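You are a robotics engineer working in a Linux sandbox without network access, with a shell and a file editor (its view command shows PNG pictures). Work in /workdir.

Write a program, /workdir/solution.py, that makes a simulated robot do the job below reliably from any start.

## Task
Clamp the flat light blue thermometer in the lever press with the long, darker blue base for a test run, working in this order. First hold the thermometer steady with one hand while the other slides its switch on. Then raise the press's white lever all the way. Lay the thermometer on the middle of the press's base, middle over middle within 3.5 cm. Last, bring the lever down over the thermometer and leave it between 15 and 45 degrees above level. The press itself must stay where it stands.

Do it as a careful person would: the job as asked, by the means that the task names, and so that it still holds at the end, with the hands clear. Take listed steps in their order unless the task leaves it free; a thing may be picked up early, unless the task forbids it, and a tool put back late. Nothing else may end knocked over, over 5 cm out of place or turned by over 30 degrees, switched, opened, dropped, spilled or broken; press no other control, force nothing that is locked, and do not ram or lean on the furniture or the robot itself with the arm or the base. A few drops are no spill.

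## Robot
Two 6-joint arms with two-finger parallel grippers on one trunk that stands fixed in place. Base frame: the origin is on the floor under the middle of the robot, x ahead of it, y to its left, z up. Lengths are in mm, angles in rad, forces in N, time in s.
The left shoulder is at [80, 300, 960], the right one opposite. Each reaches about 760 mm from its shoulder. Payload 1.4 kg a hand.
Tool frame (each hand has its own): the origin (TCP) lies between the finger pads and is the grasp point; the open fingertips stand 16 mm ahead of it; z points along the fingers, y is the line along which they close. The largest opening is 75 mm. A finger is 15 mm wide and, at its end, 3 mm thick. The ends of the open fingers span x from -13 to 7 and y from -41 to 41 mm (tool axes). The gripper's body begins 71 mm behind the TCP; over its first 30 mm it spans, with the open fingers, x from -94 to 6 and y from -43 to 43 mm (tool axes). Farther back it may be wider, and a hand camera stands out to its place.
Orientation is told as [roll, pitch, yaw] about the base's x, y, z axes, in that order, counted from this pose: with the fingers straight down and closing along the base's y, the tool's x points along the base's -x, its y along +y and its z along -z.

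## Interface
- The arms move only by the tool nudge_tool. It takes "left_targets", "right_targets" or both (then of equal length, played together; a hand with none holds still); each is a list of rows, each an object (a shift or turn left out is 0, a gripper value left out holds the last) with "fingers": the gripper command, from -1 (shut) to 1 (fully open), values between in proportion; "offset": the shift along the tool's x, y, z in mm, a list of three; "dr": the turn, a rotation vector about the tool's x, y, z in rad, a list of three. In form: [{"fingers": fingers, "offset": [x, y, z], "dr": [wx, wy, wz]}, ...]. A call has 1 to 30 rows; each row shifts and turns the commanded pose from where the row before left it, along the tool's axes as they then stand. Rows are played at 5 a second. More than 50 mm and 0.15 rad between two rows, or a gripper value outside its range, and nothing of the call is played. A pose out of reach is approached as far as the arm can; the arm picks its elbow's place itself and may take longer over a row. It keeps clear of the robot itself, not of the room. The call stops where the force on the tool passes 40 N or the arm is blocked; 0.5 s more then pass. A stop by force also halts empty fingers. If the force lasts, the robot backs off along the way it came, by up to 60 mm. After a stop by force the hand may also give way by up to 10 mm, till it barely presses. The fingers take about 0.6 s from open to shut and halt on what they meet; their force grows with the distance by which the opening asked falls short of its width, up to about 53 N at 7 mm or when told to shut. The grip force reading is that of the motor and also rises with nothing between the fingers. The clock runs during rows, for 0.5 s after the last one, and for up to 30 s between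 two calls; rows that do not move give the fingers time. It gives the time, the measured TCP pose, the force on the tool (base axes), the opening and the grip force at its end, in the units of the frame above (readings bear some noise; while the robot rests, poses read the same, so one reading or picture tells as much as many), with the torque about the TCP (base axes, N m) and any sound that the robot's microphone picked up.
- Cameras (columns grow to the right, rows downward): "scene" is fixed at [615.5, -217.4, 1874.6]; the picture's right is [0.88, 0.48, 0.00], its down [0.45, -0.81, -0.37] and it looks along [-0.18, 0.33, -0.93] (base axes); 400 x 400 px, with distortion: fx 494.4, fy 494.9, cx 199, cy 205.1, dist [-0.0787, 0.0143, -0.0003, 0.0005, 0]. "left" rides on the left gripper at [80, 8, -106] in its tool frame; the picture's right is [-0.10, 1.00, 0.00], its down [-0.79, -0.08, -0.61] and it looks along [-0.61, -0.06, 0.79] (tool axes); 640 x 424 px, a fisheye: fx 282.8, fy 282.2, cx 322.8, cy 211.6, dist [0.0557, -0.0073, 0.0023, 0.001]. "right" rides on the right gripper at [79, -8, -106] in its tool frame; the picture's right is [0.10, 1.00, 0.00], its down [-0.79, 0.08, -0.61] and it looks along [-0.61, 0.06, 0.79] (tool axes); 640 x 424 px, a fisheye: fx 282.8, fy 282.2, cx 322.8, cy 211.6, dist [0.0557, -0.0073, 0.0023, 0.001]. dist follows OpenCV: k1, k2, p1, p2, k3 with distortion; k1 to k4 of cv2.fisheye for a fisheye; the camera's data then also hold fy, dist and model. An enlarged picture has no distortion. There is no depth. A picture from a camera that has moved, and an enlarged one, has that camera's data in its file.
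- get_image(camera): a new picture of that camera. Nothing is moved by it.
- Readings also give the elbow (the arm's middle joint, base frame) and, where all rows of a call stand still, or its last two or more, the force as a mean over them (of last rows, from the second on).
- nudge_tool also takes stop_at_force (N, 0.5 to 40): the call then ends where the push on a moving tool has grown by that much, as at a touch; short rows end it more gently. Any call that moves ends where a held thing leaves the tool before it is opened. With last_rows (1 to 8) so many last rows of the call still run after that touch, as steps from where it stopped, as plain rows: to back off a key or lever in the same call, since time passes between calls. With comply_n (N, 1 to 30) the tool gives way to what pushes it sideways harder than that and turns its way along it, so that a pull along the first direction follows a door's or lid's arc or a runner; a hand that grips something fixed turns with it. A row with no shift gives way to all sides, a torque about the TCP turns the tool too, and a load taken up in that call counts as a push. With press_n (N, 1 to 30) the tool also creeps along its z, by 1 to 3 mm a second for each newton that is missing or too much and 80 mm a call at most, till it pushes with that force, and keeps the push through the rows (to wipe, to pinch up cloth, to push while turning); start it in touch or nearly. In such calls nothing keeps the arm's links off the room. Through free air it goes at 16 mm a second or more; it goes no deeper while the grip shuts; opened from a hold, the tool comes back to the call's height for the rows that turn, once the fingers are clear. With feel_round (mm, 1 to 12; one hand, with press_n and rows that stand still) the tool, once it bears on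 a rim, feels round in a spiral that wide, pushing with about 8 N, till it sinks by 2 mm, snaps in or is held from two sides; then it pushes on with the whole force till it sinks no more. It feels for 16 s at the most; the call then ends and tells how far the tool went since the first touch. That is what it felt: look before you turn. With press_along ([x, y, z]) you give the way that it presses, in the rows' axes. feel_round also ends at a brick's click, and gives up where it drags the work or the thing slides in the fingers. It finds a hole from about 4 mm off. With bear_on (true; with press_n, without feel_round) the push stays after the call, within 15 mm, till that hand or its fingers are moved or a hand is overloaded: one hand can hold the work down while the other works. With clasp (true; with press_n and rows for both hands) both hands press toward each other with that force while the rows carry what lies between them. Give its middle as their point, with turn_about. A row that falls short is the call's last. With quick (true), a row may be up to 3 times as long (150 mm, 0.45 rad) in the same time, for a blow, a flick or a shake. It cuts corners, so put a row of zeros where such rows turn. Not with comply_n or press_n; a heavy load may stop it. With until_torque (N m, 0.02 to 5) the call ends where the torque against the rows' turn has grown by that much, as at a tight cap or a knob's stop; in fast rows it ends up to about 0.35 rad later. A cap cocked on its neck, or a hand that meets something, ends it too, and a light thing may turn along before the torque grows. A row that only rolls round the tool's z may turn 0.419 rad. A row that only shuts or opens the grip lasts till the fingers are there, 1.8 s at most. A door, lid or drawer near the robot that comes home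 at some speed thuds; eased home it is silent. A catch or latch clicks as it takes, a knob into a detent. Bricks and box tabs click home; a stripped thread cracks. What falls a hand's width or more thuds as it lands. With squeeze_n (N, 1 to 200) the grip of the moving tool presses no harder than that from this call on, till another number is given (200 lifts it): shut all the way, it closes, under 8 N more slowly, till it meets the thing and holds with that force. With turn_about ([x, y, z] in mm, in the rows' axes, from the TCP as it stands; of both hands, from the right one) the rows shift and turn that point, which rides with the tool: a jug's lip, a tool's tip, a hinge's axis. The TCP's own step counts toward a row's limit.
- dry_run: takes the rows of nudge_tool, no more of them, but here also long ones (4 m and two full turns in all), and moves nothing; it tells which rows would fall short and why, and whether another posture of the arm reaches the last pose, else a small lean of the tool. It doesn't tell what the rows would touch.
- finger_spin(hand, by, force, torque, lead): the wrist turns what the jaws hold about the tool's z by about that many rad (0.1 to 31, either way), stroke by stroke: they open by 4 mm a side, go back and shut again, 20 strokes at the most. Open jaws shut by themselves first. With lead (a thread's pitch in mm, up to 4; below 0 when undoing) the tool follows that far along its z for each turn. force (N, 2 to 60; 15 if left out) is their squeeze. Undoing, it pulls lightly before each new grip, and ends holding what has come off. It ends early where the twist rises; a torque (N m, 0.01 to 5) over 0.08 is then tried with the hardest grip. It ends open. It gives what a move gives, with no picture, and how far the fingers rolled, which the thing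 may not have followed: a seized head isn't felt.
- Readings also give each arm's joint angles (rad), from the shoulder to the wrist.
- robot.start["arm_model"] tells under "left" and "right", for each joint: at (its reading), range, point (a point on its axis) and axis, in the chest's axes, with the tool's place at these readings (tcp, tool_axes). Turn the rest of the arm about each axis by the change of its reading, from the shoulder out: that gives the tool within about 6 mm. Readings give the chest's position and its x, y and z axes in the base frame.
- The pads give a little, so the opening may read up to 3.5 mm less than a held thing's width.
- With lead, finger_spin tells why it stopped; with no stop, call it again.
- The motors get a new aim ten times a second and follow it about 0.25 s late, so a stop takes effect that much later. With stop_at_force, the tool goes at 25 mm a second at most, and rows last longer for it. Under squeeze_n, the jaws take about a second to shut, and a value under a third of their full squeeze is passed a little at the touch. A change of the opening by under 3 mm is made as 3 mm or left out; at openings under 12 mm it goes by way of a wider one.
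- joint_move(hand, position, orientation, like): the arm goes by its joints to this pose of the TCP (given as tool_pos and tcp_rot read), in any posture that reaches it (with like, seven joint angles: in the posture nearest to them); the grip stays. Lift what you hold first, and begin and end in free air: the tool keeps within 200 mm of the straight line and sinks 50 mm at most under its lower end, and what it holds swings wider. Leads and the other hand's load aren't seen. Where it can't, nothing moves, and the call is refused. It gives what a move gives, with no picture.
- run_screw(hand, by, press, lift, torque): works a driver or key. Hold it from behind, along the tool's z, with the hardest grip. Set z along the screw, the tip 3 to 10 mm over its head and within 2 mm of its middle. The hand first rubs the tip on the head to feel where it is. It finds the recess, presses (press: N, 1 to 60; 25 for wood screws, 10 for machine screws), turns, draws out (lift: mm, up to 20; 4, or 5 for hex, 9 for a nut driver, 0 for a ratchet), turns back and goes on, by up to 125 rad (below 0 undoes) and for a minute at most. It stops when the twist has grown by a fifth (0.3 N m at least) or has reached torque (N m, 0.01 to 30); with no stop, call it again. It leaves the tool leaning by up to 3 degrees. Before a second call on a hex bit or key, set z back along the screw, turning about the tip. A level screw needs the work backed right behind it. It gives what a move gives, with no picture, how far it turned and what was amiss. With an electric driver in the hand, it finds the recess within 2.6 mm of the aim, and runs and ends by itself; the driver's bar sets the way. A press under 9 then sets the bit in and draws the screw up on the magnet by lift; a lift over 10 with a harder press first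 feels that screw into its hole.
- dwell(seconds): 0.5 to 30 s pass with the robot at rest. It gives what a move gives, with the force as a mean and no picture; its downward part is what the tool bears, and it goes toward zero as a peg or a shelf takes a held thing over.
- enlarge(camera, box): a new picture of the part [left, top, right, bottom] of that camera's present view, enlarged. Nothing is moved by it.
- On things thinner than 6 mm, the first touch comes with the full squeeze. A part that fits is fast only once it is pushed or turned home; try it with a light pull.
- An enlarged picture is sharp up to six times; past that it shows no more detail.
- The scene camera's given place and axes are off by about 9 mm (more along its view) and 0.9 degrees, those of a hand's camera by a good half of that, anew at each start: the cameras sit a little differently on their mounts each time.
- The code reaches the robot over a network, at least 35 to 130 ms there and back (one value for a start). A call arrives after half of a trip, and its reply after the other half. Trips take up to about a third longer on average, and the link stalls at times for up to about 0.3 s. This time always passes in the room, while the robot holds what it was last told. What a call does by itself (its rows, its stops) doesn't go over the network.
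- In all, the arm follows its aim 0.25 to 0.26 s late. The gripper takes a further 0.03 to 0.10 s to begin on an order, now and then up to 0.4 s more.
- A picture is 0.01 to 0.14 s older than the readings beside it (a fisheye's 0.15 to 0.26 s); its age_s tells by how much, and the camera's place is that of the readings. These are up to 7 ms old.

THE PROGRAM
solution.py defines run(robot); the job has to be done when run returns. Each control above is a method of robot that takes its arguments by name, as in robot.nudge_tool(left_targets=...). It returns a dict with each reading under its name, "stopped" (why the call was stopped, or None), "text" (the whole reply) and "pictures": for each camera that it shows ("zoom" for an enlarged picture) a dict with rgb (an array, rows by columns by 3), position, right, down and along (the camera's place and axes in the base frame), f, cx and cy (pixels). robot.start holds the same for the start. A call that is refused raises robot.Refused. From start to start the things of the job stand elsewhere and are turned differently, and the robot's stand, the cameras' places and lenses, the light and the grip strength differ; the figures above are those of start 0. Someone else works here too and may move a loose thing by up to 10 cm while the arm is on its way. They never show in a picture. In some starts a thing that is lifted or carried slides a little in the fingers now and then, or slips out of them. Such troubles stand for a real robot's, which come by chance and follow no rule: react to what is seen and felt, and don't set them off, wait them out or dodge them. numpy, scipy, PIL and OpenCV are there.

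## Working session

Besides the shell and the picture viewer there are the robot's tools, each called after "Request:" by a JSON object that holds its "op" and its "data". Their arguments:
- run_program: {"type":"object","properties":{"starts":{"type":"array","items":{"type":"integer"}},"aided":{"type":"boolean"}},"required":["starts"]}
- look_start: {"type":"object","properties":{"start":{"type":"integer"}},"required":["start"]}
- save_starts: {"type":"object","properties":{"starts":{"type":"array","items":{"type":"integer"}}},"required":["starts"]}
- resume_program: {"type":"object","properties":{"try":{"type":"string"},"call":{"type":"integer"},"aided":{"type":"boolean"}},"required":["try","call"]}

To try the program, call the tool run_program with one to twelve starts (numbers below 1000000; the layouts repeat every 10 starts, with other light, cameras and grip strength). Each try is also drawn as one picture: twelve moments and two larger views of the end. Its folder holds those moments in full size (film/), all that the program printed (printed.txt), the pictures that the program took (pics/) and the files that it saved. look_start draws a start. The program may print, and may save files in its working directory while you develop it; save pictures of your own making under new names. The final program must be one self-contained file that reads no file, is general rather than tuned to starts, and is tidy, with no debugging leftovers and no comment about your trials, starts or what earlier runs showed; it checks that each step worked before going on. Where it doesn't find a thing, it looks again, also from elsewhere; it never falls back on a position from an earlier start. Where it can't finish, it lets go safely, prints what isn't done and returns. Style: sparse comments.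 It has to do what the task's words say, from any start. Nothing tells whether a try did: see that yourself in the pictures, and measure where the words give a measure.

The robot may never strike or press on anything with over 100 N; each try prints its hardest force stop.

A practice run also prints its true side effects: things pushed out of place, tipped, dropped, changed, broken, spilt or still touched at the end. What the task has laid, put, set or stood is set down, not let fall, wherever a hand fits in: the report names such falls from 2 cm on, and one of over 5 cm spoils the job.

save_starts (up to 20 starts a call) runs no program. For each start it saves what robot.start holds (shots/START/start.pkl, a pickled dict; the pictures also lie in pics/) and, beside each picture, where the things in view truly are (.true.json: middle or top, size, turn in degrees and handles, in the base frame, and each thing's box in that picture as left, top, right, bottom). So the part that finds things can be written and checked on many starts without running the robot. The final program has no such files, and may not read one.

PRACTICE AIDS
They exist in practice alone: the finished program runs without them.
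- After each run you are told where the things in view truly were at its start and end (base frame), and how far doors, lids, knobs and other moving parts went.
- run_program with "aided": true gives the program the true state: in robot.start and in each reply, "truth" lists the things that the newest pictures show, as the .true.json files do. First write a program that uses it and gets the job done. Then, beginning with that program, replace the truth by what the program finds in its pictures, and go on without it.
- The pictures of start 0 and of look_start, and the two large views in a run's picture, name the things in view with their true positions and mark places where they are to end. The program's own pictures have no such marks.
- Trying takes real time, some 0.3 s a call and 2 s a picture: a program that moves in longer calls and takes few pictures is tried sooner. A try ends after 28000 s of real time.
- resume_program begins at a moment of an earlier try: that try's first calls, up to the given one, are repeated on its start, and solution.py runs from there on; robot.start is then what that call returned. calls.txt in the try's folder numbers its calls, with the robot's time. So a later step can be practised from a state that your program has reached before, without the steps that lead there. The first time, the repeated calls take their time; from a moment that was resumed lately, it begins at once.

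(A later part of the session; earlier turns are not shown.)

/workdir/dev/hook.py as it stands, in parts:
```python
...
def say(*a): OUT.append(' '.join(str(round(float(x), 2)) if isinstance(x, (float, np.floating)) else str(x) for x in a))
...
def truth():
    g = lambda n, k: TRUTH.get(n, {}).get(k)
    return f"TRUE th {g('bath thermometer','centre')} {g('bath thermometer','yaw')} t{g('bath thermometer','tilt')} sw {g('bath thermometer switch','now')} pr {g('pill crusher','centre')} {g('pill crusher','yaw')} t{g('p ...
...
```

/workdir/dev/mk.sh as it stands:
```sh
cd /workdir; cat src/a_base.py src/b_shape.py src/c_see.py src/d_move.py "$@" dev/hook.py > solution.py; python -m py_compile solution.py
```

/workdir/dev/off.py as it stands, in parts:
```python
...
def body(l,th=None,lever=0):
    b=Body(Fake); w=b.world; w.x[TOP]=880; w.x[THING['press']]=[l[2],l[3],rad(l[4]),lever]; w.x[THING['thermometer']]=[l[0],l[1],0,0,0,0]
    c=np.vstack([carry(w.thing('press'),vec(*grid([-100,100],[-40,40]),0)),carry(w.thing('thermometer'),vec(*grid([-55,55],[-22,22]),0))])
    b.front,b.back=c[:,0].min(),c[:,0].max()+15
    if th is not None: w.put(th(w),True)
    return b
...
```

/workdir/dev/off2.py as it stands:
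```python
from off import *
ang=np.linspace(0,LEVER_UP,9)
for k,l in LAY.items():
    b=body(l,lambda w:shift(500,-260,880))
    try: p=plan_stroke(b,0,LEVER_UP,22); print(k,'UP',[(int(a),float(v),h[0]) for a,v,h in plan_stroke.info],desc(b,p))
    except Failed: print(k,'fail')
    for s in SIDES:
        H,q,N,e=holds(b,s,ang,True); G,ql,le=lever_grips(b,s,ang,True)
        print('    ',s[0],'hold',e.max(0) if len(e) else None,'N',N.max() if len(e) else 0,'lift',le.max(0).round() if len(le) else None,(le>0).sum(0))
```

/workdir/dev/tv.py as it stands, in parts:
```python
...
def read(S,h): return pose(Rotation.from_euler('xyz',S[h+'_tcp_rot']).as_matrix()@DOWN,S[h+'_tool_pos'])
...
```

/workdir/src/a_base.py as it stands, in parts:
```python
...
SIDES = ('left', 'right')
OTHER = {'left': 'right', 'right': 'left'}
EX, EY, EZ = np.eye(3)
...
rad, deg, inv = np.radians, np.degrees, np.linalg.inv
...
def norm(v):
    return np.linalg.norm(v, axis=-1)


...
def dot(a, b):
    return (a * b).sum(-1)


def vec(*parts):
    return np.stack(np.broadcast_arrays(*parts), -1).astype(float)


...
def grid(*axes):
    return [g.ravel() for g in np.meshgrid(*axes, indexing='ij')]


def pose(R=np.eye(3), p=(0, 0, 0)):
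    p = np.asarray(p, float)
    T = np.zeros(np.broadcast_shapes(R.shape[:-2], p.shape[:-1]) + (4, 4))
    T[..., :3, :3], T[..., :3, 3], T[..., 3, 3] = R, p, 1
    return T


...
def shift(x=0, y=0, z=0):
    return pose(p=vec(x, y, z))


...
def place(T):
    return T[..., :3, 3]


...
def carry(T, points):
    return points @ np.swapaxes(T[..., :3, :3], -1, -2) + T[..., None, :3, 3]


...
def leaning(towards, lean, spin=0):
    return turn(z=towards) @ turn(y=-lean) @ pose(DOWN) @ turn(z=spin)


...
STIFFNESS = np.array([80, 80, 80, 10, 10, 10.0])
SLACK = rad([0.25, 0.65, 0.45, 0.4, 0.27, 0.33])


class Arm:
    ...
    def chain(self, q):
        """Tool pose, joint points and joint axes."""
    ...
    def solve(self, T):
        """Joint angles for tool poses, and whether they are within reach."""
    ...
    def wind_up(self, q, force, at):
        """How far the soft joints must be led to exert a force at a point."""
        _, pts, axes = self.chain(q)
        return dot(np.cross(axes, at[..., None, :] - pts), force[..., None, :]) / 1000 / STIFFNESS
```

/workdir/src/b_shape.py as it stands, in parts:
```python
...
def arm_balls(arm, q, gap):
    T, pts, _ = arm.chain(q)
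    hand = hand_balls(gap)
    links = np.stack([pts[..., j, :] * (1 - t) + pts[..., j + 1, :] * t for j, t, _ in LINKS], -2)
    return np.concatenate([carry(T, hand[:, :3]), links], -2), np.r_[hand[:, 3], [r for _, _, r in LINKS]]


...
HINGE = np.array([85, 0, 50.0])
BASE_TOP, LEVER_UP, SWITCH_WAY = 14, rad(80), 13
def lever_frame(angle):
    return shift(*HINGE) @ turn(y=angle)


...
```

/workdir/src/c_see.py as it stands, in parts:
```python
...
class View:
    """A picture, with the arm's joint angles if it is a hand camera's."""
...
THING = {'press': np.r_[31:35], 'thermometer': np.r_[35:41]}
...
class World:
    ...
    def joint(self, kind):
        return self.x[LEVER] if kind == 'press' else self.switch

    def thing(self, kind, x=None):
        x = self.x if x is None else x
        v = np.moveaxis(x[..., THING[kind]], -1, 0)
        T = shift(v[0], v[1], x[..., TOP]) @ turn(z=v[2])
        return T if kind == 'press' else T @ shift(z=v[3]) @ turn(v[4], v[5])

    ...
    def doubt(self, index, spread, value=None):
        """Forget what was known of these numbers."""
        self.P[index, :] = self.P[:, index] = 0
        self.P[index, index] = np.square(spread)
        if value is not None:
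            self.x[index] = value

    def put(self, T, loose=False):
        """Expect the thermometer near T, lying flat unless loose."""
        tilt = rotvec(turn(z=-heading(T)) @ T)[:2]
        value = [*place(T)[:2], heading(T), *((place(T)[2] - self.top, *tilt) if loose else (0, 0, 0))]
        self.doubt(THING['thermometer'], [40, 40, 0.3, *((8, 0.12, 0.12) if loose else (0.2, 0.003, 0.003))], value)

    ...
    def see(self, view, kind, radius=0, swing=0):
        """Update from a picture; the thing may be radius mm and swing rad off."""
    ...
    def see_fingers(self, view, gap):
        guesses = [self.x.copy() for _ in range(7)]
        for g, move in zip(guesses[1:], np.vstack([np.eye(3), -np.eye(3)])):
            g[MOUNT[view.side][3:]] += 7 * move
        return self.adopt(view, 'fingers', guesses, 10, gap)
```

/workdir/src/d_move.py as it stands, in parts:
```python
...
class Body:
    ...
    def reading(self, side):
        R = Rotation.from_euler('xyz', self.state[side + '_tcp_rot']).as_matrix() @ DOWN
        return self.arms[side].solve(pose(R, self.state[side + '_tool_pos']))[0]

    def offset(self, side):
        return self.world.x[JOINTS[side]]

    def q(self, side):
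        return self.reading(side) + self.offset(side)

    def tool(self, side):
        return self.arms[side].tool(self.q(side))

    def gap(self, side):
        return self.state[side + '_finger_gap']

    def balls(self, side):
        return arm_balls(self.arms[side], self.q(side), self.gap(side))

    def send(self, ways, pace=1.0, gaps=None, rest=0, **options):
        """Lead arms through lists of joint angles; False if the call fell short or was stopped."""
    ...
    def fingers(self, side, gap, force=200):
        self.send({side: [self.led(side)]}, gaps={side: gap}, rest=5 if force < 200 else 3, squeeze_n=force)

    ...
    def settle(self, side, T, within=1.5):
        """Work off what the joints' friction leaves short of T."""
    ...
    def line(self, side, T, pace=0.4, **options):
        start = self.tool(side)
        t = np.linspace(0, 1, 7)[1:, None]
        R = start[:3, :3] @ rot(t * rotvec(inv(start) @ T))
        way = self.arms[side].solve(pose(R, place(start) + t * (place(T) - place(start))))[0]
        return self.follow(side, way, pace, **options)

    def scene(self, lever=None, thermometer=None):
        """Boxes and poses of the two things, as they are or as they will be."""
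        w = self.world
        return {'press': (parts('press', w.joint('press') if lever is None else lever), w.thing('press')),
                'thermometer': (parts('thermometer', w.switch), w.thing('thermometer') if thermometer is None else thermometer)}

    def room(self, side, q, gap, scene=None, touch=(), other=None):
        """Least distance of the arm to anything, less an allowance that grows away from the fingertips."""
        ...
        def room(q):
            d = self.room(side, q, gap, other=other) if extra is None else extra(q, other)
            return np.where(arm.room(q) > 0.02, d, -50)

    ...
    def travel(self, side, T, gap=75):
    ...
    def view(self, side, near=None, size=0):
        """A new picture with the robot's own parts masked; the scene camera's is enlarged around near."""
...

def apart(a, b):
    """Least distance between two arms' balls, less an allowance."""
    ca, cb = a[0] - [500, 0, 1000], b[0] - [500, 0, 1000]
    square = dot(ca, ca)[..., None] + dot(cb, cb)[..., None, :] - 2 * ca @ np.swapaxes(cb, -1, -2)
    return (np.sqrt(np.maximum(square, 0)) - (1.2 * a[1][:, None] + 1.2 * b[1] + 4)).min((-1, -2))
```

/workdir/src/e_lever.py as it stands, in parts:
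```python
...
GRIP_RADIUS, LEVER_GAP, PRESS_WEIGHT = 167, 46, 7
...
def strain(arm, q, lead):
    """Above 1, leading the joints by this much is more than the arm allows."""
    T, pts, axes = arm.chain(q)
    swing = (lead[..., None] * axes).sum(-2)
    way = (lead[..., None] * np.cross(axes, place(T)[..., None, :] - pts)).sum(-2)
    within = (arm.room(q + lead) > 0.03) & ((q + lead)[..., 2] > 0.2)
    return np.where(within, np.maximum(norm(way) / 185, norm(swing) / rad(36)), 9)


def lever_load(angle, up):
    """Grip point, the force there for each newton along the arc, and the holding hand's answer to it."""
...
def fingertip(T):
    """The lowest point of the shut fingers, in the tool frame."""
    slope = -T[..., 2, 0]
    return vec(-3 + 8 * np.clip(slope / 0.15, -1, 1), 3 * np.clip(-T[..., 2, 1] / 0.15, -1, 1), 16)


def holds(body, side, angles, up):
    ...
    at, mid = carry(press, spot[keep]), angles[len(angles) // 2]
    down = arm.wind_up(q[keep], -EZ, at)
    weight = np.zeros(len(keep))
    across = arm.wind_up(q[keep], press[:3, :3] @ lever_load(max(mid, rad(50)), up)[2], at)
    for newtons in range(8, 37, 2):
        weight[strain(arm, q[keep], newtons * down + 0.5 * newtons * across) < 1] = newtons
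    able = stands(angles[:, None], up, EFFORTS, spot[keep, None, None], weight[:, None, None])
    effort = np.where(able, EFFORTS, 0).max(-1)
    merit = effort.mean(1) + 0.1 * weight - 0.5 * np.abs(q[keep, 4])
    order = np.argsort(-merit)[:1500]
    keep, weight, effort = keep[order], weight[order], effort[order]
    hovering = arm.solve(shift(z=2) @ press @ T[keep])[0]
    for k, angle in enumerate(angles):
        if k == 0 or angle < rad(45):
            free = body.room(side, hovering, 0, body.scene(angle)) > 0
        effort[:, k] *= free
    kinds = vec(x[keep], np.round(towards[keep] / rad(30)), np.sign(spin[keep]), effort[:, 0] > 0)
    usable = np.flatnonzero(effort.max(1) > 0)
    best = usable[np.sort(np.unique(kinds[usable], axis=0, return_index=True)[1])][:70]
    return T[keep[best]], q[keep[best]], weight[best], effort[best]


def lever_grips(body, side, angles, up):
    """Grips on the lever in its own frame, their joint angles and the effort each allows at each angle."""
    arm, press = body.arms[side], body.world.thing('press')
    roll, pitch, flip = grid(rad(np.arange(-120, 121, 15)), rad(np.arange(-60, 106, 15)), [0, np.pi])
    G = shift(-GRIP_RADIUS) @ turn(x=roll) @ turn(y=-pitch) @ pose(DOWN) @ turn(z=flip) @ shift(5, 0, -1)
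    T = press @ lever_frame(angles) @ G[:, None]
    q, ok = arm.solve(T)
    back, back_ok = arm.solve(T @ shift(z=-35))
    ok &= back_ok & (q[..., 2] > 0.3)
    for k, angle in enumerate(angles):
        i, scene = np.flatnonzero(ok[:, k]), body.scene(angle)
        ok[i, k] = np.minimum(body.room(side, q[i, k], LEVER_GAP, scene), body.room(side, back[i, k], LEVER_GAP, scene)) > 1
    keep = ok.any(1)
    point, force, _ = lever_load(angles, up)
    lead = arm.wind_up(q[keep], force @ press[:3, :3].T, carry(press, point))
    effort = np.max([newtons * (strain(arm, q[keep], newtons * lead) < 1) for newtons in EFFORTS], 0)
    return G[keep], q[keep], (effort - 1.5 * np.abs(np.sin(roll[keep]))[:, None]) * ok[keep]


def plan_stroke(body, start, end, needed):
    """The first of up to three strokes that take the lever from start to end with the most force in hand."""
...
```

```bash
cd /workdir/src; python - <<'E'
s=open('e_lever.py').read()
a=s.index("    merit = effort.mean(1)"); b=s.index("def lever_grips")
s=s[:a]+'''    hovering = arm.solve(shift(z=2) @ press @ T[keep])[0]
    free = np.zeros(len(keep), bool)
    for k in np.argsort(angles):
        i = np.flatnonzero(~free & (effort[:, k] > 0))
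        if k == angles.argmin() or angles[k] < rad(62):
            free[i] = body.room(side, hovering[i], 0, body.scene(angles[k])) > 0
        effort[:, k] *= free
    best_first = np.argsort(-effort.sum(1) / np.maximum((effort > 0).sum(1), 1) - 0.1 * weight + 0.5 * np.abs(q[keep, 4]))
    best_first = best_first[effort[best_first].max(1) > 0]
    kinds = vec(x[keep], np.round(towards[keep] / rad(30)), np.round(spin[keep] / rad(60)), lean[keep] > rad(48),
                np.minimum((effort == 0).sum(1), 1))
    best = best_first[np.sort(np.unique(kinds[best_first], axis=0, return_index=True)[1])][:300]
    return T[keep[best]], q[keep[best]], weight[best], effort[best]


'''+s[b:]
open('e_lever.py','w').write(s)
s=open('d_move.py').read()
a=s.index("def apart")
s=s[:a]+'''def apart(a, b):
    """Least distance between two arms' balls, less an allowance."""
    ca, cb = (np.float32(c - [500, 0, 1000]) for c in (a[0], b[0]))
    square = dot(ca, ca)[..., None] + dot(cb, cb)[..., None, :] - 2 * ca @ np.swapaxes(cb, -1, -2)
    return (np.sqrt(np.abs(square)) - np.float32(1.1 * (a[1][:, None] + b[1]) + 4)).min((-1, -2))
'''
open('d_move.py','w').write(s)
E
cd ../dev; time python off2.py
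```

```text
0 UP [(40, 21.8, 'r'), (70, 24.8, 'r'), (80, 26.2, 'l')] hold r at [-62.  -7.] head 83 lean 52 N 20.0 grip z [ 0.9 -0.4 -0.3]
     l hold [30. 30. 30. 30. 30. 30. 30. 30. 30.] N 34.0 lift [30. 30. 29. 29. 29. 29. 29. 29. 29.] [ 34 105 113 114 107  95  45   7   3]
     r hold [22. 20. 20. 22. 22. 22. 22. 22. 20.] N 24.0 lift [19. 25. 23. 21. 21. 21. 23. 23. 23.] [30 63 52 36 27 19 16 13 10]
1 UP [(40, 15.2, 'r'), (80, 18.4, 'l')] hold r at [-42.  -7.] head 41 lean 52 N 14.0 grip z [ 0.7  0.4 -0.6]
     l hold [30. 30. 30. 30. 30. 30. 30. 30. 30.] N 36.0 lift [30. 30. 30. 29. 30. 30. 29. 25. 29.] [ 36  64 103 102  88  57  32  18  16]
     r hold [14. 14. 14. 14. 14. 14. 14. 12. 12.] N 14.0 lift [11. 11. 11. 13. 15. 17. 17. 19. 21.] [ 5 11  8  7 10 11 14 14 16]
2 UP [(20, 20.6, 'l'), (80, 22.4, 'l')] hold l at [-20. -14.] head -76 lean 52 N 36.0 grip z [-0.3 -0.7 -0.7]
     l hold [30. 30. 30. 30. 30. 30. 30. 30. 30.] N 36.0 lift [30. 30. 30. 30. 30. 30. 30. 30. 30.] [13 18 21 22 28 28 34 33 34]
     r hold [20. 18. 18. 20. 20. 20. 20. 20. 20.] N 22.0 lift [17. 17. 23. 25. 23. 21. 23. 25. 27.] [17 30 38 31 25 23 23 23 20]
3 UP [(20, 26.4, 'l'), (60, 26.5, 'r'), (80, 26.6, 'l')] hold l at [-42.   7.] head -92 lean 52 N 30.0 grip z [ 0.3  0.8 -0.5]
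     l hold [30. 30. 30. 30. 28. 30. 30. 30. 30.] N 34.0 lift [30. 30. 30. 29. 29. 29. 29. 25. 29.] [ 29 107 118 102  90  55  23  12  11]
     r hold [30. 30. 30. 30. 28. 28. 28. 28. 26.] N 30.0 lift [30. 30. 29. 29. 29. 29. 27. 29. 29.] [ 28 104 112 108  92  60  10   5   5]
4 UP [(80, 23.6, 'l')] hold l at [-82.   0.] head -87 lean 59 N 30.0 grip z [-0.3  0.5 -0.8]
     l hold [30. 30. 30. 30. 30. 30. 30. 30. 30.] N 36.0 lift [30. 30. 30. 29. 29. 29. 29. 29. 29.] [ 33 110 120 113  97  85  40  20  13]
     r hold [26. 24. 24. 26. 26. 28. 28. 28. 26.] N 32.0 lift [26. 26. 29. 30. 30. 30. 30. 30. 30.] [23 31 29 27 27 29 31 31 31]
5 UP [(10, 18.4, 'l'), (80, 24.0, 'r')] hold l at [-42.  14.] head -46 lean 52 N 20.0 grip z [ 0.5 -0.6 -0.6]
     l hold [28. 28. 26. 28. 30. 30. 30. 30. 30.] N 36.0 lift [29. 30. 30. 30. 30. 30. 30. 30. 30.] [15 25 23 25 28 31 33 36 35]
     r hold [22. 20. 20. 22. 22. 22. 22. 22. 20.] N 24.0 lift [21. 21. 25. 25. 25. 23. 23. 25. 25.] [26 43 60 38 30 22 16 14 11]
6 UP [(20, 26.1, 'l'), (60, 26.4, 'l'), (80, 26.3, 'r')] hold l at [-42.  14.] head -91 lean 38 N 30.0 grip z [ 0.7  0.5 -0.5]
     l hold [28. 28. 26. 26. 26. 28. 30. 30. 30.] N 34.0 lift [30. 30. 29. 29. 29. 29. 29. 29. 27.] [43 89 90 76 57 31 27 21 16]
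     r hold [30. 30. 30. 30. 30. 30. 30. 30. 28.] N 32.0 lift [30. 30. 29. 29. 29. 29. 29. 29. 29.] [ 33 105 114 112 106  89  18   4   2]
7 UP [(30, 26.4, 'l'), (80, 24.8, 'r')] hold l at [-42.  14.] head -83 lean 66 N 32.0 grip z [ 0.5  0.8 -0.4]
     l hold [30. 30. 30. 30. 30. 30. 30. 30. 30.] N 36.0 lift [30. 30. 30. 30. 30. 30. 29. 25. 29.] [ 46 107 114 107  91  62  31  19  17]
     r hold [30. 30. 30. 30. 30. 30. 30. 30. 28.] N 32.0 lift [30. 30. 29. 29. 29. 29. 29. 29. 29.] [ 29 107 116 111 102  78  15   5   4]
8 UP [(10, 24.6, 'l'), (60, 23.8, 'r'), (80, 24.0, 'r')] hold l at [-62.  14.] head -85 lean 38 N 30.0 grip z [ 0.7  0.6 -0.4]
     l hold [26. 26. 24. 26. 26. 28. 28. 28. 26.] N 30.0 lift [30. 29. 29. 29. 29. 29. 29. 25. 27.] [ 41 101  94  76  50  31  20  16  13]
     r hold [24. 24. 22. 22. 24. 22. 22. 22. 20.] N 24.0 lift [25. 28. 28. 27. 29. 25. 27. -0. -0.] [ 19  99 105  99  73   8   2   0   0]
9 UP [(80, 24.5, 'r')] hold r at [-62.  -7.] head 87 lean 66 N 26.0 grip z [ 0.3 -0.7 -0.7]
     l hold [30. 30. 30. 30. 30. 30. 30. 30. 30.] N 36.0 lift [30. 30. 30. 30. 29. 29. 29. 29. 29.] [45 60 61 53 50 46 39 34 30]
     r hold [30. 30. 30. 30. 28. 28. 28. 28. 26.] N 30.0 lift [30. 30. 29. 29. 29. 29. 29. 29. 29.] [ 30 107 117 115 102  80  13   5   4]
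real	1m54.791s
user	1m51.528s
sys	0m2.922s
```

```bash
cd /workdir/src; python - <<'E'
s=open('a_base.py').read()
s=s.replace("SLACK = rad([0.25, 0.65, 0.45, 0.4, 0.27, 0.33])\n","SLACK = rad([0.25, 0.65, 0.45, 0.4, 0.27, 0.33])  # lag by friction\nFLEX = np.array([0.2, 0.2, 0.2, 0.15, 0.15, 0.15])  # unread bend for each unit of lag\n")
open('a_base.py','w').write(s)
s=open('d_move.py').read()
s=s.replace("""        return self.reading(side) + self.offset(side)
""","""        lag = self.aim[side] - self.reading(side)
        return self.reading(side) + self.offset(side) - FLEX * (lag - np.clip(lag, -SLACK, SLACK))
""")
open('d_move.py','w').write(s)
s=open('e_lever.py').read()
s=s.replace("""    T, pts, axes = arm.chain(q)
    swing =""","""    T, pts, axes = arm.chain(q)
    swing =""")
open('e_lever.py','w').write(s)
E
cat > g_job.py <<'E'


# ---------------------------------------------------------------- the job

class Job(Body):
    SIZE = {'press': 140, 'thermometer': 75}

    def __init__(self, robot):
        super().__init__(robot)
        self.effort = 6.0

    def middle(self, kind):
        return place(self.world.thing(kind) @ shift(z=30 if kind == 'press' else 11))

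    def survey(self):
        w, pictures = self.world, self.robot.start['pictures']
        for side in SIDES:
            w.see_fingers(View(pictures[side], side, self.arms[side], self.reading(side)), self.gap(side))
            raised = shift(10, 0, 150) @ pose(p=place(self.tool(side))) @ leaning(0, rad(25))
            self.rest[side] = self.arms[side].solve(raised)[0]
        self.send({side: [self.arms[side].solve(shift(z=70) @ self.tool(side))[0], self.rest[side]] for side in SIDES})
        v = self.view('scene')
        w.doubt(THING['press'], [300, 300, 3, .01], [550, 0, 0, 0]); w.see(v, 'press', 400, np.pi)
        w.doubt(THING['thermometer'], [300, 300, 3, .2, .003, .003], [550, 0, 0, 0, 0, 0]); w.see(v, 'thermometer', 400, np.pi)
        for kind in THING:
            w.see(self.view('scene', self.middle(kind), self.SIZE[kind]), kind)
        corners = np.vstack([carry(w.thing('press'), vec(*grid([-100, 100], [-40, 40]), 0)),
                             carry(w.thing('thermometer'), vec(*grid([-55, 55], [-22, 22]), 0))])
        self.front, self.back = corners[:, 0].min(), corners[:, 0].max() + 15
        for side in SIDES:
            self.inspect(side, 'press')
            self.park(side)

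    def park(self, side):
        if norm(self.q(side) - self.rest[side]) > 0.15:
            self.travel(side, self.arms[side].tool(self.rest[side]), self.gap(side))

    def look(self, side, kind):
        w = self.world
        if kind == 'thermometer':
            w.put(w.thing(kind))
        return w.see(self.view(side), kind, 130 if kind == 'thermometer' else 35, rad(20 if kind == 'thermometer' else 8))

    def inspect(self, side, kind):
        """Look at a thing with a hand's camera, from up to three places."""
        towards, lean, spin = grid(rad(np.arange(0, 360, 20)), rad([30, 45, 60]), rad([-90, -45, 0, 45, 90]))
        T = pose(p=self.middle(kind)) @ leaning(towards, lean, spin) @ shift(z=-130)
        q, ok = self.arms[side].solve(T)
        ok &= (self.room(side, q, 75, other=self.balls(OTHER[side])) > 25) & (q[:, 2] > 0.4)
        cost = norm(q - self.q(side)) - 0.01 * (T @ shift(80, 0, -106))[:, 2, 3]
        for _ in range(3):
            if ok.any():
                i = np.where(ok, cost, np.inf).argmin()
                self.travel(side, T[i])
                if self.look(side, kind):
                    return True
                ok &= norm(q - q[i]) > 0.9
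        return False

    def approach(self, side, kind, local, gap, back=(65, 30)):
        """Bring the hand close to a pose on a thing, looking as it comes nearer."""
        for distance in back:
            T = self.world.thing(kind) @ local @ shift(z=-distance)
            if self.arms[side].solve(T)[1] or distance == back[-1]:
                self.travel(side, T, gap)
                self.look(side, kind)

    def push(self, side, q, force, at):
        return q + (1 + FLEX) * self.arms[side].wind_up(q, force, at)

    def hold_down(self, side, H, weight):
        """Rest the shut fingers on the base and bear on it."""
        self.approach(side, 'press', H, 0)
        T = self.world.thing('press') @ H
        self.line(side, shift(z=3) @ T)
        self.settle(side, shift(z=3) @ T)
        self.line(side, shift(z=-5) @ T, 0.2)
        T = self.tool(side)
        q, at = self.q(side), carry(T, fingertip(T)[None])[0]
        say('  touch', carry(inv(self.world.thing('press')), at[None])[0])
        self.send({side: [self.push(side, q, -weight * EZ, at)]}, 0.6)
        T = self.tool(side)
        say('  loaded', carry(inv(self.world.thing('press')) @ T, fingertip(T)[None])[0], self.state[side + '_ft_force'])
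        self.view(side)
        return self.q(side), fingertip(T)

    def stroke(self, goal):
        w = self.world
        start = w.joint('press')
        holder, H, weight, G, end = plan_stroke(self, start, goal, 20)
        lifter, up = OTHER[holder], goal > start
        say('STROKE', deg(start), [(int(a), float(v), h[0]) for a, v, h in plan_stroke.info], 'N', weight, 'spot', carry(H, fingertip(H)[None])[0], 'hz', H[:3, 2], 'gz', G[:3, 2])
        if self.room(lifter, self.q(lifter), self.gap(lifter), other=arm_balls(self.arms[holder], self.arms[holder].solve(w.thing('press') @ H)[0], 0)) < 60:
            self.park(lifter)
        held, tip = self.hold_down(holder, H, weight)
        self.approach(lifter, 'press', lever_frame(start) @ G, LEVER_GAP)
        press, start = w.thing('press'), w.joint('press')
        self.line(lifter, press @ lever_frame(start) @ G)
        self.settle(lifter, press @ lever_frame(start) @ G)
        self.fingers(lifter, 0, 45)
        G0, G = G, inv(press @ lever_frame(start)) @ self.tool(lifter)
        say('  gripped', self.gap(lifter), place(G) - place(G0), truth())
        sign, axes = (1 if up else -1), press[:3, :3]
        spot = carry(self.arms[holder].tool(held), tip[None])[0]
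        angle, effort, stuck = start, self.effort - 2, 0
        for step in range(60):
            ahead = angle + sign * min(rad(5), sign * (end - angle) + rad(1.5))
            point, force, answer = lever_load(ahead, up)
            drift = (carry(self.tool(holder), tip[None])[0] - spot) * [1, 1, 0]
            brace = axes @ answer * effort - weight * EZ - drift * min(1, 6 / max(norm(drift), 1e-6))
            q, now = self.arms[lifter].solve(press @ lever_frame(np.array([ahead, angle])) @ G)[0]
            pull = self.push(lifter, q, axes @ force * effort, carry(press, point[None])[0])
            pull += SLACK * np.clip((q - now) / rad(1), -1, 1)
            bear = self.push(holder, held, brace, spot)
            if not self.send({holder: [bear], lifter: [pull]}, 0.2):
                break
            p = carry(inv(press), place(self.tool(lifter))[None] - drift)[0] - HINGE
            was, angle = angle, np.arctan2(p[2], -p[0]) - np.arctan2(G[2, 3], -G[0, 3])
            self.view(SIDES[step % 2])
            say(f'  F {effort:.0f} ang {deg(angle):.1f} r {norm(p[[0, 2]]) - norm(G[[0, 2], 3]):.1f} y {p[1] - G[1, 3]:.1f} drift {drift @ axes} strain {strain(self.arms[holder], held, bear - self.reading(holder) - self.offset(holder)):.2f} {strain(self.arms[lifter], q, pull - self.reading(lifter) - self.offset(lifter)):.2f}', self.state[lifter + '_ft_force'], truth()[-52:])
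            gain = sign * (angle - was)
            stuck = stuck + 1 if gain < rad(1) else 0
            if (sign * (end - angle) < rad(1.5) and end < LEVER_UP - 0.01) or (up and angle > LEVER_UP - rad(5) and stuck > 1) or effort > 26:
                break
            effort += np.clip(0.6 * (4 - deg(gain)), -2, 2)
        self.effort = max(4, effort - 3)
        self.send({holder: [self.push(holder, held, -weight * EZ, spot)], lifter: [self.q(lifter)]}, 0.6)
        self.fingers(lifter, LEVER_GAP)
        self.line(lifter, self.tool(lifter) @ shift(z=-40))
        self.send({holder: [self.q(holder)]}, 0.6)
        self.line(holder, shift(z=5) @ self.tool(holder) @ shift(z=-40))
        w.doubt(THING['press'], [6, 6, 0.06, 0.05], [*w.x[THING['press'][:3]], angle])
        for side in (holder, lifter):
            self.look(side, 'press')
        say('END', truth())


def run(robot):
    job = Job(robot)
    job.survey()
    for _ in range(4):
        if job.world.joint('press') < LEVER_UP - rad(4):
            job.stroke(LEVER_UP)
    for side in SIDES:
        job.park(side)
    job.world.see(job.view('scene', job.middle('press'), 160), 'press')
    for _ in range(3):
        if job.world.joint('press') > rad(40):
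            job.stroke(rad(32))
    for side in SIDES:
        job.park(side)
E
sh ../dev/mk.sh src/e_lever.py src/g_job.py
```

```text
(no output)
```

Request:
{"op": "run_program", "data": {"starts": [6], "aided": true}}

```text
start 6: the program crashed; ended at 224 s after 196 calls; force stops 3, the hardest at 74 N; side effects: pill press was pushed out of place; picture: runs/015_start6/film.png
truly, at the start (base frame, mm): bath thermometer middle [535.0, -257.0, 891.0], turned -90.0 degrees; bath thermometer switch middle [500.0, -251.0, 907.0], slid to 0.0 (shut 0.0, open 13.0); pill crusher lever middle [546.0, 5.0, 926.0], turned to -0.0 degrees (shut 0.0, open 80.0); pill crusher middle [541.0, 2.0, 910.0], turned 29.0 degrees; brush cup middle [548.0, -580.0, 928.0], turned 0.0 degrees; press-on nail holder middle [678.0, 230.0, 894.0], turned -90.0 degrees; heated hair brush switch middle [698.0, -321.0, 916.0], slid to -0.0 (shut 0.0, open 13.0); heat mat middle [698.0, -230.0, 881.0], turned -90.0 degrees; nail lamp start button middle [693.0, 365.0, 968.0], slid to -0.0 (shut 0.0, open 3.0); heated hair brush middle [698.0, -230.0, 901.0], turned -90.0 degrees; left vanity bench cupboard door middle [437.0, 330.0, 495.0], turned to 0.0 degrees (shut 0.0, open 94.0); comb middle [683.0, -500.0, 883.0], turned -90.0 degrees; press-on nail holder middle [733.0, 230.0, 894.0], turned -90.0 degrees; nail lamp middle [723.0, 410.0, 922.0], turned -90.0 degrees; powder brush middle [520.0, -700.0, 888.0], turned 0.0 degrees; right vanity bench cupboard door middle [437.0, -130.0, 495.0], turned to 0.0 degrees (shut 0.0, open 94.0)
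truly, at the end (base frame, mm): bath thermometer middle [535.0, -257.0, 891.0], turned -90.0 degrees; bath thermometer switch middle [500.0, -251.0, 907.0], slid to 0.0 (shut 0.0, open 13.0); pill crusher lever middle [544.0, 89.0, 984.0], turned to 46.0 degrees (shut 0.0, open 80.0); pill crusher middle [536.0, 63.0, 910.0], turned 74.0 degrees; nail lamp start button middle [693.0, 365.0, 968.0], slid to -0.0 (shut 0.0, open 3.0); press-on nail holder middle [678.0, 230.0, 894.0], turned -90.0 degrees; make-up mirror head middle [928.0, 130.0, 1090.0], turned to 0.0 degrees (shut 0.0, open 30.0); press-on nail holder middle [733.0, 230.0, 894.0], turned -90.0 degrees; heated hair brush middle [698.0, -230.0, 901.0], turned -90.0 degrees; heat mat middle [698.0, -230.0, 881.0], turned -90.0 degrees; nail lamp middle [723.0, 410.0, 922.0], turned -90.0 degrees; make-up mirror switch middle [880.0, 136.0, 908.0], slid to 0.0 (shut 0.0, open 13.0); powder compact lid middle [803.0, -20.0, 895.0], turned to -0.0 degrees (shut 0.0, open 125.0); powder compact middle [803.0, -20.0, 885.0], turned -82.0 degrees; heated hair brush switch middle [698.0, -321.0, 916.0], slid to -0.0 (shut 0.0, open 13.0); make-up mirror middle [928.0, 130.0, 988.0], turned -90.0 degrees
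truly, parts that move: bath thermometer switch slides from 0 (shut) to 13 (open) mm: 0 at the start, 0 to 0 on the way, 0 at the end; pill crusher lever turns from 0 (shut) to 80 (open) degrees: -0 at the start, -0 to 46 on the way, 46 at the end; heated hair brush switch slides from 0 (shut) to 13 (open) mm: -0 at the start, -0 to -0 on the way, -0 at the end; nail lamp start button slides from 0 (shut) to 3 (open) mm: -0 at the start, -0 to -0 on the way, -0 at the end; left vanity bench cupboard door turns from 0 (shut) to 94 (open) degrees: 0 at the start, 0 to 0 on the way, 0 at the end; right vanity bench cupboard door turns from 0 (shut) to 94 (open) degrees: 0 at the start, 0 to 0 on the way, 0 at the end; powder compact lid turns from 0 (shut) to 125 (open) degrees: -0 at the start, -0 to -0 on the way, -0 at the end; make-up mirror switch slides from 0 (shut) to 13 (open) mm: 0 at the start, 0 to 0 on the way, 0 at the end
Traceback (most recent call last):
  File "solution.py", line 1018, in run
    try: _run(Spy(robot))
         ~~~~^^^^^^^^^^^^
  File "solution.py", line 973, in run
    job.stroke(LEVER_UP)
    ~~~~~~~~~~^^^^^^^^^^
  File "solution.py", line 964, in stroke
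    self.look(side, 'press')
    ~~~~~~~~~^^^^^^^^^^^^^^^
  File "solution.py", line 872, in look
    return w.see(self.view(side), kind, 130 if kind == 'thermometer' else 35, rad(20 if kind == 'thermometer' else 8))
           ~~~~~^^^^^^^^^^^^^^^^^^^^^^^^^^^^^^^^^^^^^^^^^^^^^^^^^^^^^^^^^^^^^^^^^^^^^^^^^^^^^^^^^^^^^^^^^^^^^^^^^^^^^^
  File "solution.py", line 504, in see
    guesses += self.search(view, kind, radius, np.linspace(-swing, swing, int(swing / rad(2)) | 1))
               ~~~~~~~~~~~^^^^^^^^^^^^^^^^^^^^^^^^^^^^^^^^^^^^^^^^^^^^^^^^^^^^^^^^^^^^^^^^^^^^^^^^^
  File "solution.py", line 477, in search
    contrast = np.clip(window(colour, p) - window(colour, q), -0.3, 0.3) - 0.1
                       ~~~~~~~~~~~~~~~~~~^~~~~~~~~~~~~~~~~~~
ValueError: operands could not be broadcast together with shapes (6,23) (8,23)
```

```bash
cd /workdir; cut -c1-210 $(ls -d runs/* | tail -1)/out.txt
```

```text
  see 0 left finge True (0.87, 68) 
  see 1 right finge True (0.94, 73) 
  see 4 scene press True (0.91, 185) moved [-14.1  -1.3  10.1] [ 0.  -0.  28.2] at [535.2  -2.5 893.4] 28.2 j0.0
  see 5 scene therm False (0.49, 64) moved [0. 0. 0.] [-0.  0.  0.] at [550.    0.  893.4] 0.0 j0.0
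  see 7 scene press True (0.94, 192) moved [-0.1 -0.6 -2.1] [ 0.2 -0.2  0. ] at [533.5  -9.6 890.9] 28.2 j0.1
  see 9 scene therm False (0.0, 0) moved [0. 0. 0.] [ 0. -0. -0.] at [550.    0.  890.9] 0.0 j0.1
  see 12 left press True (0.91, 203) moved [ 11.4   3.  -11.5] [-1.   2.3  2.8] at [540.7   2.2 883.4] 28.6 j0.0
  see 16 right press True (0.94, 204) moved [-2.4  5.6 -9.4] [0.5 1.2 3. ] at [545.4   3.2 882.6] 29.1 j-0.1
STROKE -0.06 [(40, 23.7, 'r'), (80, 22.6, 'r')] N 28.0 spot [-42.  -7.  14.] hz [ 0.5  0.8 -0.4] gz [-0.3 -0.8 -0.5]
  see 21 right press True (0.76, 133) moved [1.9 0.2 2. ] [ 0.3 -0.4 -0. ] at [547.5   3.3 880.9] 28.9 j-0.2
  see 24 right press True (0.75, 114) moved [ 0.3  0.3 -0.4] [-0.1  0.2 -0.2] at [547.4   3.8 880.4] 28.8 j-0.2
  touch [-40.8  -7.9  15.4]
  loaded [-41.   -4.8  32.1] [1.2, 0.3, 30.7]
  see 35 left press True (0.62, 90) moved [ 0.2 -1.7  1.4] [-0.1  0.2  0. ] at [548.1   3.3 879.4] 28.8 j-0.2
  see 38 left press True (0.59, 49) moved [-0.9  1.2 -1.7] [0.3 0.2 0.1] at [548.    3.4 879.6] 28.8 j-0.1
  gripped 20.0 [-0.4 -1.3  0.1] TRUE th [535.0, -257.0, 891.0] -90.0 t0 sw 0.0 pr [541.0, 2.0, 910.0] 29.0 t0 lev 0.2
  F 4 ang -1.3 r -2.5 y 3.1 drift [ 0.3 -1.1  0. ] strain 0.93 0.24 [-5.9, 3.0, -7.9] 0.0 t0 sw 0.0 pr [541.0, 2.0, 910.0] 29.0 t0 lev 0.5
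  F 6 ang -1.7 r -2.5 y 3.1 drift [ 0.3 -0.6  0. ] strain 0.93 0.31 [-6.6, 1.9, -10.3] 0.0 t0 sw 0.0 pr [541.0, 2.0, 910.0] 29.0 t0 lev 0.6
  F 8 ang -2.3 r -2.3 y 3.3 drift [ 0.3 -0.6  0. ] strain 0.93 0.39 [-3.5, 0.8, -11.5] 0.0 t0 sw 0.0 pr [541.0, 2.0, 910.0] 29.0 t0 lev 0.7
  F 10 ang -2.7 r -1.9 y 3.8 drift [ 0.3 -0.4  0. ] strain 0.94 0.46 [-1.8, 1.4, -13.2] 0.0 t0 sw 0.0 pr [541.0, 2.0, 910.0] 29.0 t0 lev 0.8
  F 12 ang -2.8 r -1.4 y 4.4 drift [ 0.3 -0.7  0. ] strain 0.94 0.53 [2.8, 0.9, -12.3] 0.0 t0 sw 0.0 pr [541.0, 2.0, 910.0] 29.0 t0 lev 1.4
  F 14 ang -2.1 r -1.1 y 4.4 drift [ 0.3 -0.3  0. ] strain 0.94 0.59 [-4.3, 0.9, -19.6] 0.0 t0 sw 0.0 pr [541.0, 2.0, 910.0] 29.0 t0 lev 2.5
  F 16 ang 0.2 r -1.0 y 4.5 drift [ 0.4 -0.5  0. ] strain 0.94 0.64 [-1.7, 1.3, -18.7] 0.0 t0 sw 0.0 pr [541.0, 2.0, 910.0] 29.0 t0 lev 5.2
  F 17 ang 3.5 r -3.3 y 4.4 drift [ 0.4 -0.6  0. ] strain 0.94 0.66 [-7.1, 1.7, -18.0] 0.0 t0 sw 0.0 pr [541.0, 2.0, 910.0] 29.0 t0 lev 8.7
  F 17 ang 8.0 r -2.5 y 3.9 drift [ 0.6 -0.5  0. ] strain 0.95 0.64 [-1.4, 0.7, -15.7] .0 t0 sw 0.0 pr [540.0, 2.0, 911.0] 28.0 t1 lev 12.8
  F 17 ang 12.2 r -3.6 y 2.6 drift [-0.4  0.1  0. ] strain 0.95 0.62 [-10.1, -2.1, -20.3] .0 t0 sw 0.0 pr [540.0, 2.0, 911.0] 28.0 t1 lev 16.7
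  F 17 ang 17.6 r -4.0 y 3.6 drift [-0.7 -0.8  0. ] strain 0.95 0.59 [-11.2, 0.4, -16.6] .0 t0 sw 0.0 pr [539.0, 2.0, 911.0] 27.0 t2 lev 21.7
  F 16 ang 22.7 r -4.6 y 0.1 drift [-0.7  2.1  0. ] strain 0.97 0.52 [-13.7, -1.9, -16.3] .0 t0 sw 0.0 pr [539.0, 2.0, 911.0] 26.0 t2 lev 26.4
  F 16 ang 27.7 r -4.7 y 3.6 drift [-0.7 -0.7  0. ] strain 0.96 0.48 [-9.7, -1.3, -14.1] .0 t0 sw 0.0 pr [539.0, 2.0, 911.0] 26.0 t1 lev 31.0
  F 15 ang 32.7 r -4.9 y 0.9 drift [-0.4  1.8  0. ] strain 0.98 0.43 [-6.5, -3.5, -13.1] .0 t0 sw 0.0 pr [540.0, 2.0, 911.0] 25.0 t1 lev 35.6
  F 14 ang 38.5 r -4.6 y 3.2 drift [ 0.  -1.2  0. ] strain 0.97 0.38 [-11.6, -2.4, -12.2] .0 t0 sw 0.0 pr [540.0, 2.0, 911.0] 24.0 t1 lev 41.0
  see 78 right press False (0.48, 64) moved [0. 0. 0.] [-0.  0.  0.] at [548.    3.4 879.6] 28.8 j38.5
  see 80 left press True (0.83, 83) moved [2.2 2.1 0. ] [ 0.1  0.1 -4.4] at [549.3   5.7 879.6] 24.3 j40.5
END TRUE th [535.0, -257.0, 891.0] -90.0 t0 sw 0.0 pr [540.0, 2.0, 910.0] 24.0 t0 lev 41.0
STROKE 40.51 [(80, 22.6, 'r')] N 30.0 spot [-82.   7.  14.] hz [ 0.2  0.8 -0.6] gz [ 0.5 -0.8  0.4]
  see 84 right press False (0.54, 66) moved [ 0. -0. -0.] [-0.  0. -0.] at [549.3   5.7 879.6] 24.3 j40.5
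  see 87 right press True (0.55, 64) moved [-4.1 -2.   3. ] [-0.1 -0.2 -0.2] at [546.4   3.6 879.9] 24.1 j40.9
  touch [-81.5   6.4  12.9]
  loaded [-80.5   9.7  28.8] [4.8, 1.2, 33.0]
  see 97 left press True (0.72, 70) moved [-0.5  0.3 -0. ] [ 0.1 -0.1 -0.2] at [546.2   3.8 880.3] 24.1 j41.0
  see 100 left press True (0.64, 55) moved [2.8 0.9 0.2] [-0.2 -0.   0.4] at [546.5   4.  880.1] 24.0 j41.0
  gripped 20.0 [ 0.  -1.2 -0.5] TRUE th [535.0, -257.0, 891.0] -90.0 t0 sw 0.0 pr [540.0, 2.0, 910.0] 24.0 t0 lev 40.6
  F 9 ang 38.5 r -5.1 y -0.2 drift [-0.2  0.3  0. ] strain 0.95 0.60 [-6.8, -5.7, -10.0] .0 t0 sw 0.0 pr [540.0, 2.0, 910.0] 24.0 t0 lev 42.0
  F 11 ang 38.3 r -5.2 y 0.4 drift [1.1 0.8 0. ] strain 0.98 0.68 [-3.8, -6.3, -6.6] .0 t0 sw 0.0 pr [540.0, 2.0, 910.0] 24.0 t0 lev 42.3
  F 13 ang 37.3 r -6.4 y 0.7 drift [1.8 1.  0. ] strain 0.99 0.78 [-5.5, -6.5, -5.5] .0 t0 sw 0.0 pr [540.0, 2.0, 910.0] 24.0 t0 lev 42.5
  F 15 ang 38.4 r -13.0 y 2.7 drift [-4.3  0.7  0. ] strain 0.95 0.87 [-5.3, -5.0, -5.8] .0 t0 sw 0.0 pr [540.0, 5.0, 910.0] 26.0 t0 lev 42.8
  F 17 ang 39.0 r -16.8 y 4.6 drift [-5.8  0.7  0. ] strain 0.95 0.96 [-9.1, -4.6, -12.5] .0 t0 sw 0.0 pr [541.0, 8.0, 910.0] 27.0 t0 lev 43.5
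  F 19 ang 40.0 r -19.7 y 6.3 drift [-4.4  1.1  0. ] strain 0.98 1.06 [-13.6, -2.4, -15.3] 0 t0 sw 0.0 pr [540.0, 13.0, 910.0] 30.0 t0 lev 45.1
  !! 99 ['stopped in row 4 (right hand): the force on the tool passed its limit at 74 N (the readings are from after the stop); the commanded pose is now the measured one']
  see 123 right press False (0.0, 0) moved [ 0. -0. -0.] [ 0.  0. -0.] at [546.5   4.  880.1] 24.0 j40.0
  see 125 left press False (0.0, 0) moved [0. 0. 0.] [-0.  0. -0.] at [546.5   4.  880.1] 24.0 j40.0
END TRUE th [535.0, -257.0, 891.0] -90.0 t0 sw 0.0 pr [536.0, 63.0, 910.0] 74.0 t0 lev 46.0
STROKE 39.98 [(80, 22.6, 'r')] N 30.0 spot [-82.   7.  14.] hz [ 0.2  0.8 -0.6] gz [ 0.5 -0.8  0.4]
  see 129 right press False (0.0, 0) moved [-0.  0.  0.] [-0.  0. -0.] at [546.5   4.  880.1] 24.0 j40.0
  see 132 right press False (0.0, 0) moved [0. 0. 0.] [ 0.  0. -0.] at [546.5   4.  880.1] 24.0 j40.0
  touch [-99.9  -1.   -3.5]
  !! 118 ['stopped in row 9 (right hand): the force on the tool passed its limit at 43 N (the readings are from after the stop); the commanded pose is now the measured one']
  loaded [-97.7  -1.3  -3.2] [10.0, 0.6, 3.8]
  see 143 left press False (0.0, 0) moved [0. 0. 0.] [-0. -0.  0.] at [546.5   4.  880.1] 24.0 j40.0
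  see 146 left press False (0.0, 0) moved [0. 0. 0.] [-0.  0. -0.] at [546.5   4.  880.1] 24.0 j40.0
  gripped 0.0 [-1.6 -1.1 -3.2] TRUE th [535.0, -257.0, 891.0] -90.0 t0 sw 0.0 pr [536.0, 63.0, 910.0] 74.0 t0 lev 46.0
  !! 130 ['stopped in row 26 (right hand): the force on the tool passed its limit at 45 N (the readings are from after the stop); the commanded pose is now the measured one']
  !! 131 ['stopped in row 8 (right hand): the arm was blocked (hand on something outside); the commanded pose is now the measured one']
  see 160 right press False (0.0, 0) moved [-0. -0. -0.] [0. 0. 0.] at [546.5   4.  880.1] 24.0 j40.0
  see 162 left press False (0.0, 0) moved [-0.  0.  0.] [-0.  0. -0.] at [546.5   4.  880.1] 24.0 j40.0
END TRUE th [535.0, -257.0, 891.0] -90.0 t0 sw 0.0 pr [536.0, 63.0, 910.0] 74.0 t0 lev 46.0
STROKE 39.98 [(80, 22.6, 'r')] N 30.0 spot [-82.   7.  14.] hz [ 0.2  0.8 -0.6] gz [ 0.5 -0.8  0.4]
  see 165 right press False (0.0, 0) moved [0. 0. 0.] [-0. -0. -0.] at [546.5   4.  880.1] 24.0 j40.0
  see 168 right press False (0.0, 0) moved [0. 0. 0.] [ 0. -0.  0.] at [546.5   4.  880.1] 24.0 j40.0
  touch [-83.8   0.   -1.6]
  loaded [-81.6   3.9  13.7] [-0.4, 0.5, 33.9]
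  !! 150 ['stopped in row 2 (right hand): the arm was blocked (hand on something outside); the commanded pose is now the measured one']
  see 180 left press False (0.0, 0) moved [ 0.  0. -0.] [ 0.  0. -0.] at [546.5   4.  880.1] 24.0 j40.0
  see 183 left press False (0.0, 0) moved [0. 0. 0.] [ 0.  0. -0.] at [546.5   4.  880.1] 24.0 j40.0
  gripped 0.0 [ 0.6 -0.3 -0.1] TRUE th [535.0, -257.0, 891.0] -90.0 t0 sw 0.0 pr [536.0, 63.0, 910.0] 74.0 t0 lev 46.0
  F 11 ang 70.9 r 70.4 y 22.0 drift [-2.2  6.6  0. ] strain 1.04 0.04 [-1.0, -0.2, -1.9] 0 t0 sw 0.0 pr [536.0, 63.0, 910.0] 74.0 t0 lev 46.0
  F 9 ang 98.9 r 47.0 y 34.7 drift [-17.6  -7.5   0. ] strain 0.95 0.05 [-2.8, 0.8, -2.1] 0 t0 sw 0.0 pr [536.0, 63.0, 910.0] 74.0 t0 lev 46.0
  F 7 ang 100.4 r 42.0 y 10.7 drift [-20.3  11.1   0. ] strain 1.00 0.06 [-8.5, 3.4, -4.9] 0 t0 sw 0.0 pr [536.0, 63.0, 910.0] 74.0 t0 lev 46.0
  F 8 ang 101.4 r 46.6 y 21.1 drift [-16.3   5.4   0. ] strain 0.99 0.05 [-3.9, 1.8, -2.3] 0 t0 sw 0.0 pr [536.0, 63.0, 910.0] 74.0 t0 lev 46.0
  F 10 ang 103.5 r 54.9 y 27.6 drift [-15.5   4.5   0. ] strain 1.00 0.05 [-6.6, 1.6, -3.4] 0 t0 sw 0.0 pr [536.0, 63.0, 910.0] 74.0 t0 lev 46.0
  F 11 ang 105.1 r 59.4 y 32.2 drift [-17.   4.   0.] strain 0.99 0.04 [-6.1, 1.2, -4.0] 0 t0 sw 0.0 pr [536.0, 63.0, 910.0] 74.0 t0 lev 46.0
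  F 13 ang 108.1 r 66.6 y 38.8 drift [-21.5   3.9   0. ] strain 0.98 0.03 [8.0, -3.5, 4.5] 0 t0 sw 0.0 pr [536.0, 63.0, 910.0] 74.0 t0 lev 46.0
  F 13 ang 112.5 r 74.7 y 39.6 drift [-37.4   5.8   0. ] strain 0.97 0.03 [1.0, -0.4, 0.0] 0 t0 sw 0.0 pr [536.0, 63.0, 910.0] 74.0 t0 lev 46.0
  F 13 ang 113.1 r 76.0 y 39.6 drift [-40.4   5.6   0. ] strain 0.97 0.03 [4.4, -1.6, 3.6] 0 t0 sw 0.0 pr [536.0, 63.0, 910.0] 74.0 t0 lev 46.0
  F 15 ang 114.8 r 85.6 y 47.6 drift [-40.6   6.1   0. ] strain 0.97 0.02 [2.3, -1.7, 1.1] 0 t0 sw 0.0 pr [536.0, 63.0, 910.0] 74.0 t0 lev 46.0
  F 16 ang 118.2 r 97.2 y 52.1 drift [-52.2   9.1   0. ] strain 0.95 0.02 [-8.7, 3.4, -4.9] 0 t0 sw 0.0 pr [536.0, 63.0, 910.0] 74.0 t0 lev 46.0
  F 17 ang 120.1 r 104.5 y 51.6 drift [-61.7  10.2   0. ] strain 0.95 0.02 [1.5, -0.5, 1.1] 0 t0 sw 0.0 pr [536.0, 63.0, 910.0] 74.0 t0 lev 46.0
  F 18 ang 121.0 r 110.6 y 57.4 drift [-62.4  10.5   0. ] strain 0.95 0.02 [-0.2, 0.7, -0.4] 0 t0 sw 0.0 pr [536.0, 63.0, 910.0] 74.0 t0 lev 46.0
  F 20 ang 123.5 r 123.8 y 66.6 drift [-71.3  11.2   0. ] strain 0.94 0.03 [-4.6, 1.1, -3.8] 0 t0 sw 0.0 pr [536.0, 63.0, 910.0] 74.0 t0 lev 46.0
  F 21 ang 125.5 r 137.7 y 69.0 drift [-82.8  13.2   0. ] strain 0.93 0.02 [0.4, -0.2, 0.0] 0 t0 sw 0.0 pr [536.0, 63.0, 910.0] 74.0 t0 lev 46.0
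  !! 190 ['right hand out of reach, approached as far as the arm can: row 2 (row 2: joint 4 at its end (1 is at the shoulder); short by 4.0 mm and 0.017 rad)']
  !! 195 ['right hand out of reach, approached as far as the arm can: row 1 (row 1: joint 4 at its end (1 is at the shoulder); short by 5.0 mm and 0.017 rad)']
Traceback (most recent call last):
  File "solution.py", line 1018, in run
    try: _run(Spy(robot))
         ~~~~^^^^^^^^^^^^
  File "solution.py", line 973, in run
    job.stroke(LEVER_UP)
    ~~~~~~~~~~^^^^^^^^^^
  File "solution.py", line 964, in stroke
    self.look(side, 'press')
    ~~~~~~~~~^^^^^^^^^^^^^^^
  File "solution.py", line 872, in look
    return w.see(self.view(side), kind, 130 if kind == 'thermometer' else 35, rad(20 if kind == 'thermometer' else 8))
           ~~~~~^^^^^^^^^^^^^^^^^^^^^^^^^^^^^^^^^^^^^^^^^^^^^^^^^^^^^^^^^^^^^^^^^^^^^^^^^^^^^^^^^^^^^^^^^^^^^^^^^^^^^^
  File "solution.py", line 504, in see
    guesses += self.search(view, kind, radius, np.linspace(-swing, swing, int(swing / rad(2)) | 1))
               ~~~~~~~~~~~^^^^^^^^^^^^^^^^^^^^^^^^^^^^^^^^^^^^^^^^^^^^^^^^^^^^^^^^^^^^^^^^^^^^^^^^^
  File "solution.py", line 477, in search
    contrast = np.clip(window(colour, p) - window(colour, q), -0.3, 0.3) - 0.1
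                       ~~~~~~~~~~~~~~~~~~^~~~~~~~~~~~~~~~~~~
ValueError: operands could not be broadcast together with shapes (6,23) (8,23) 

real 492.06 cpu 23.53
```

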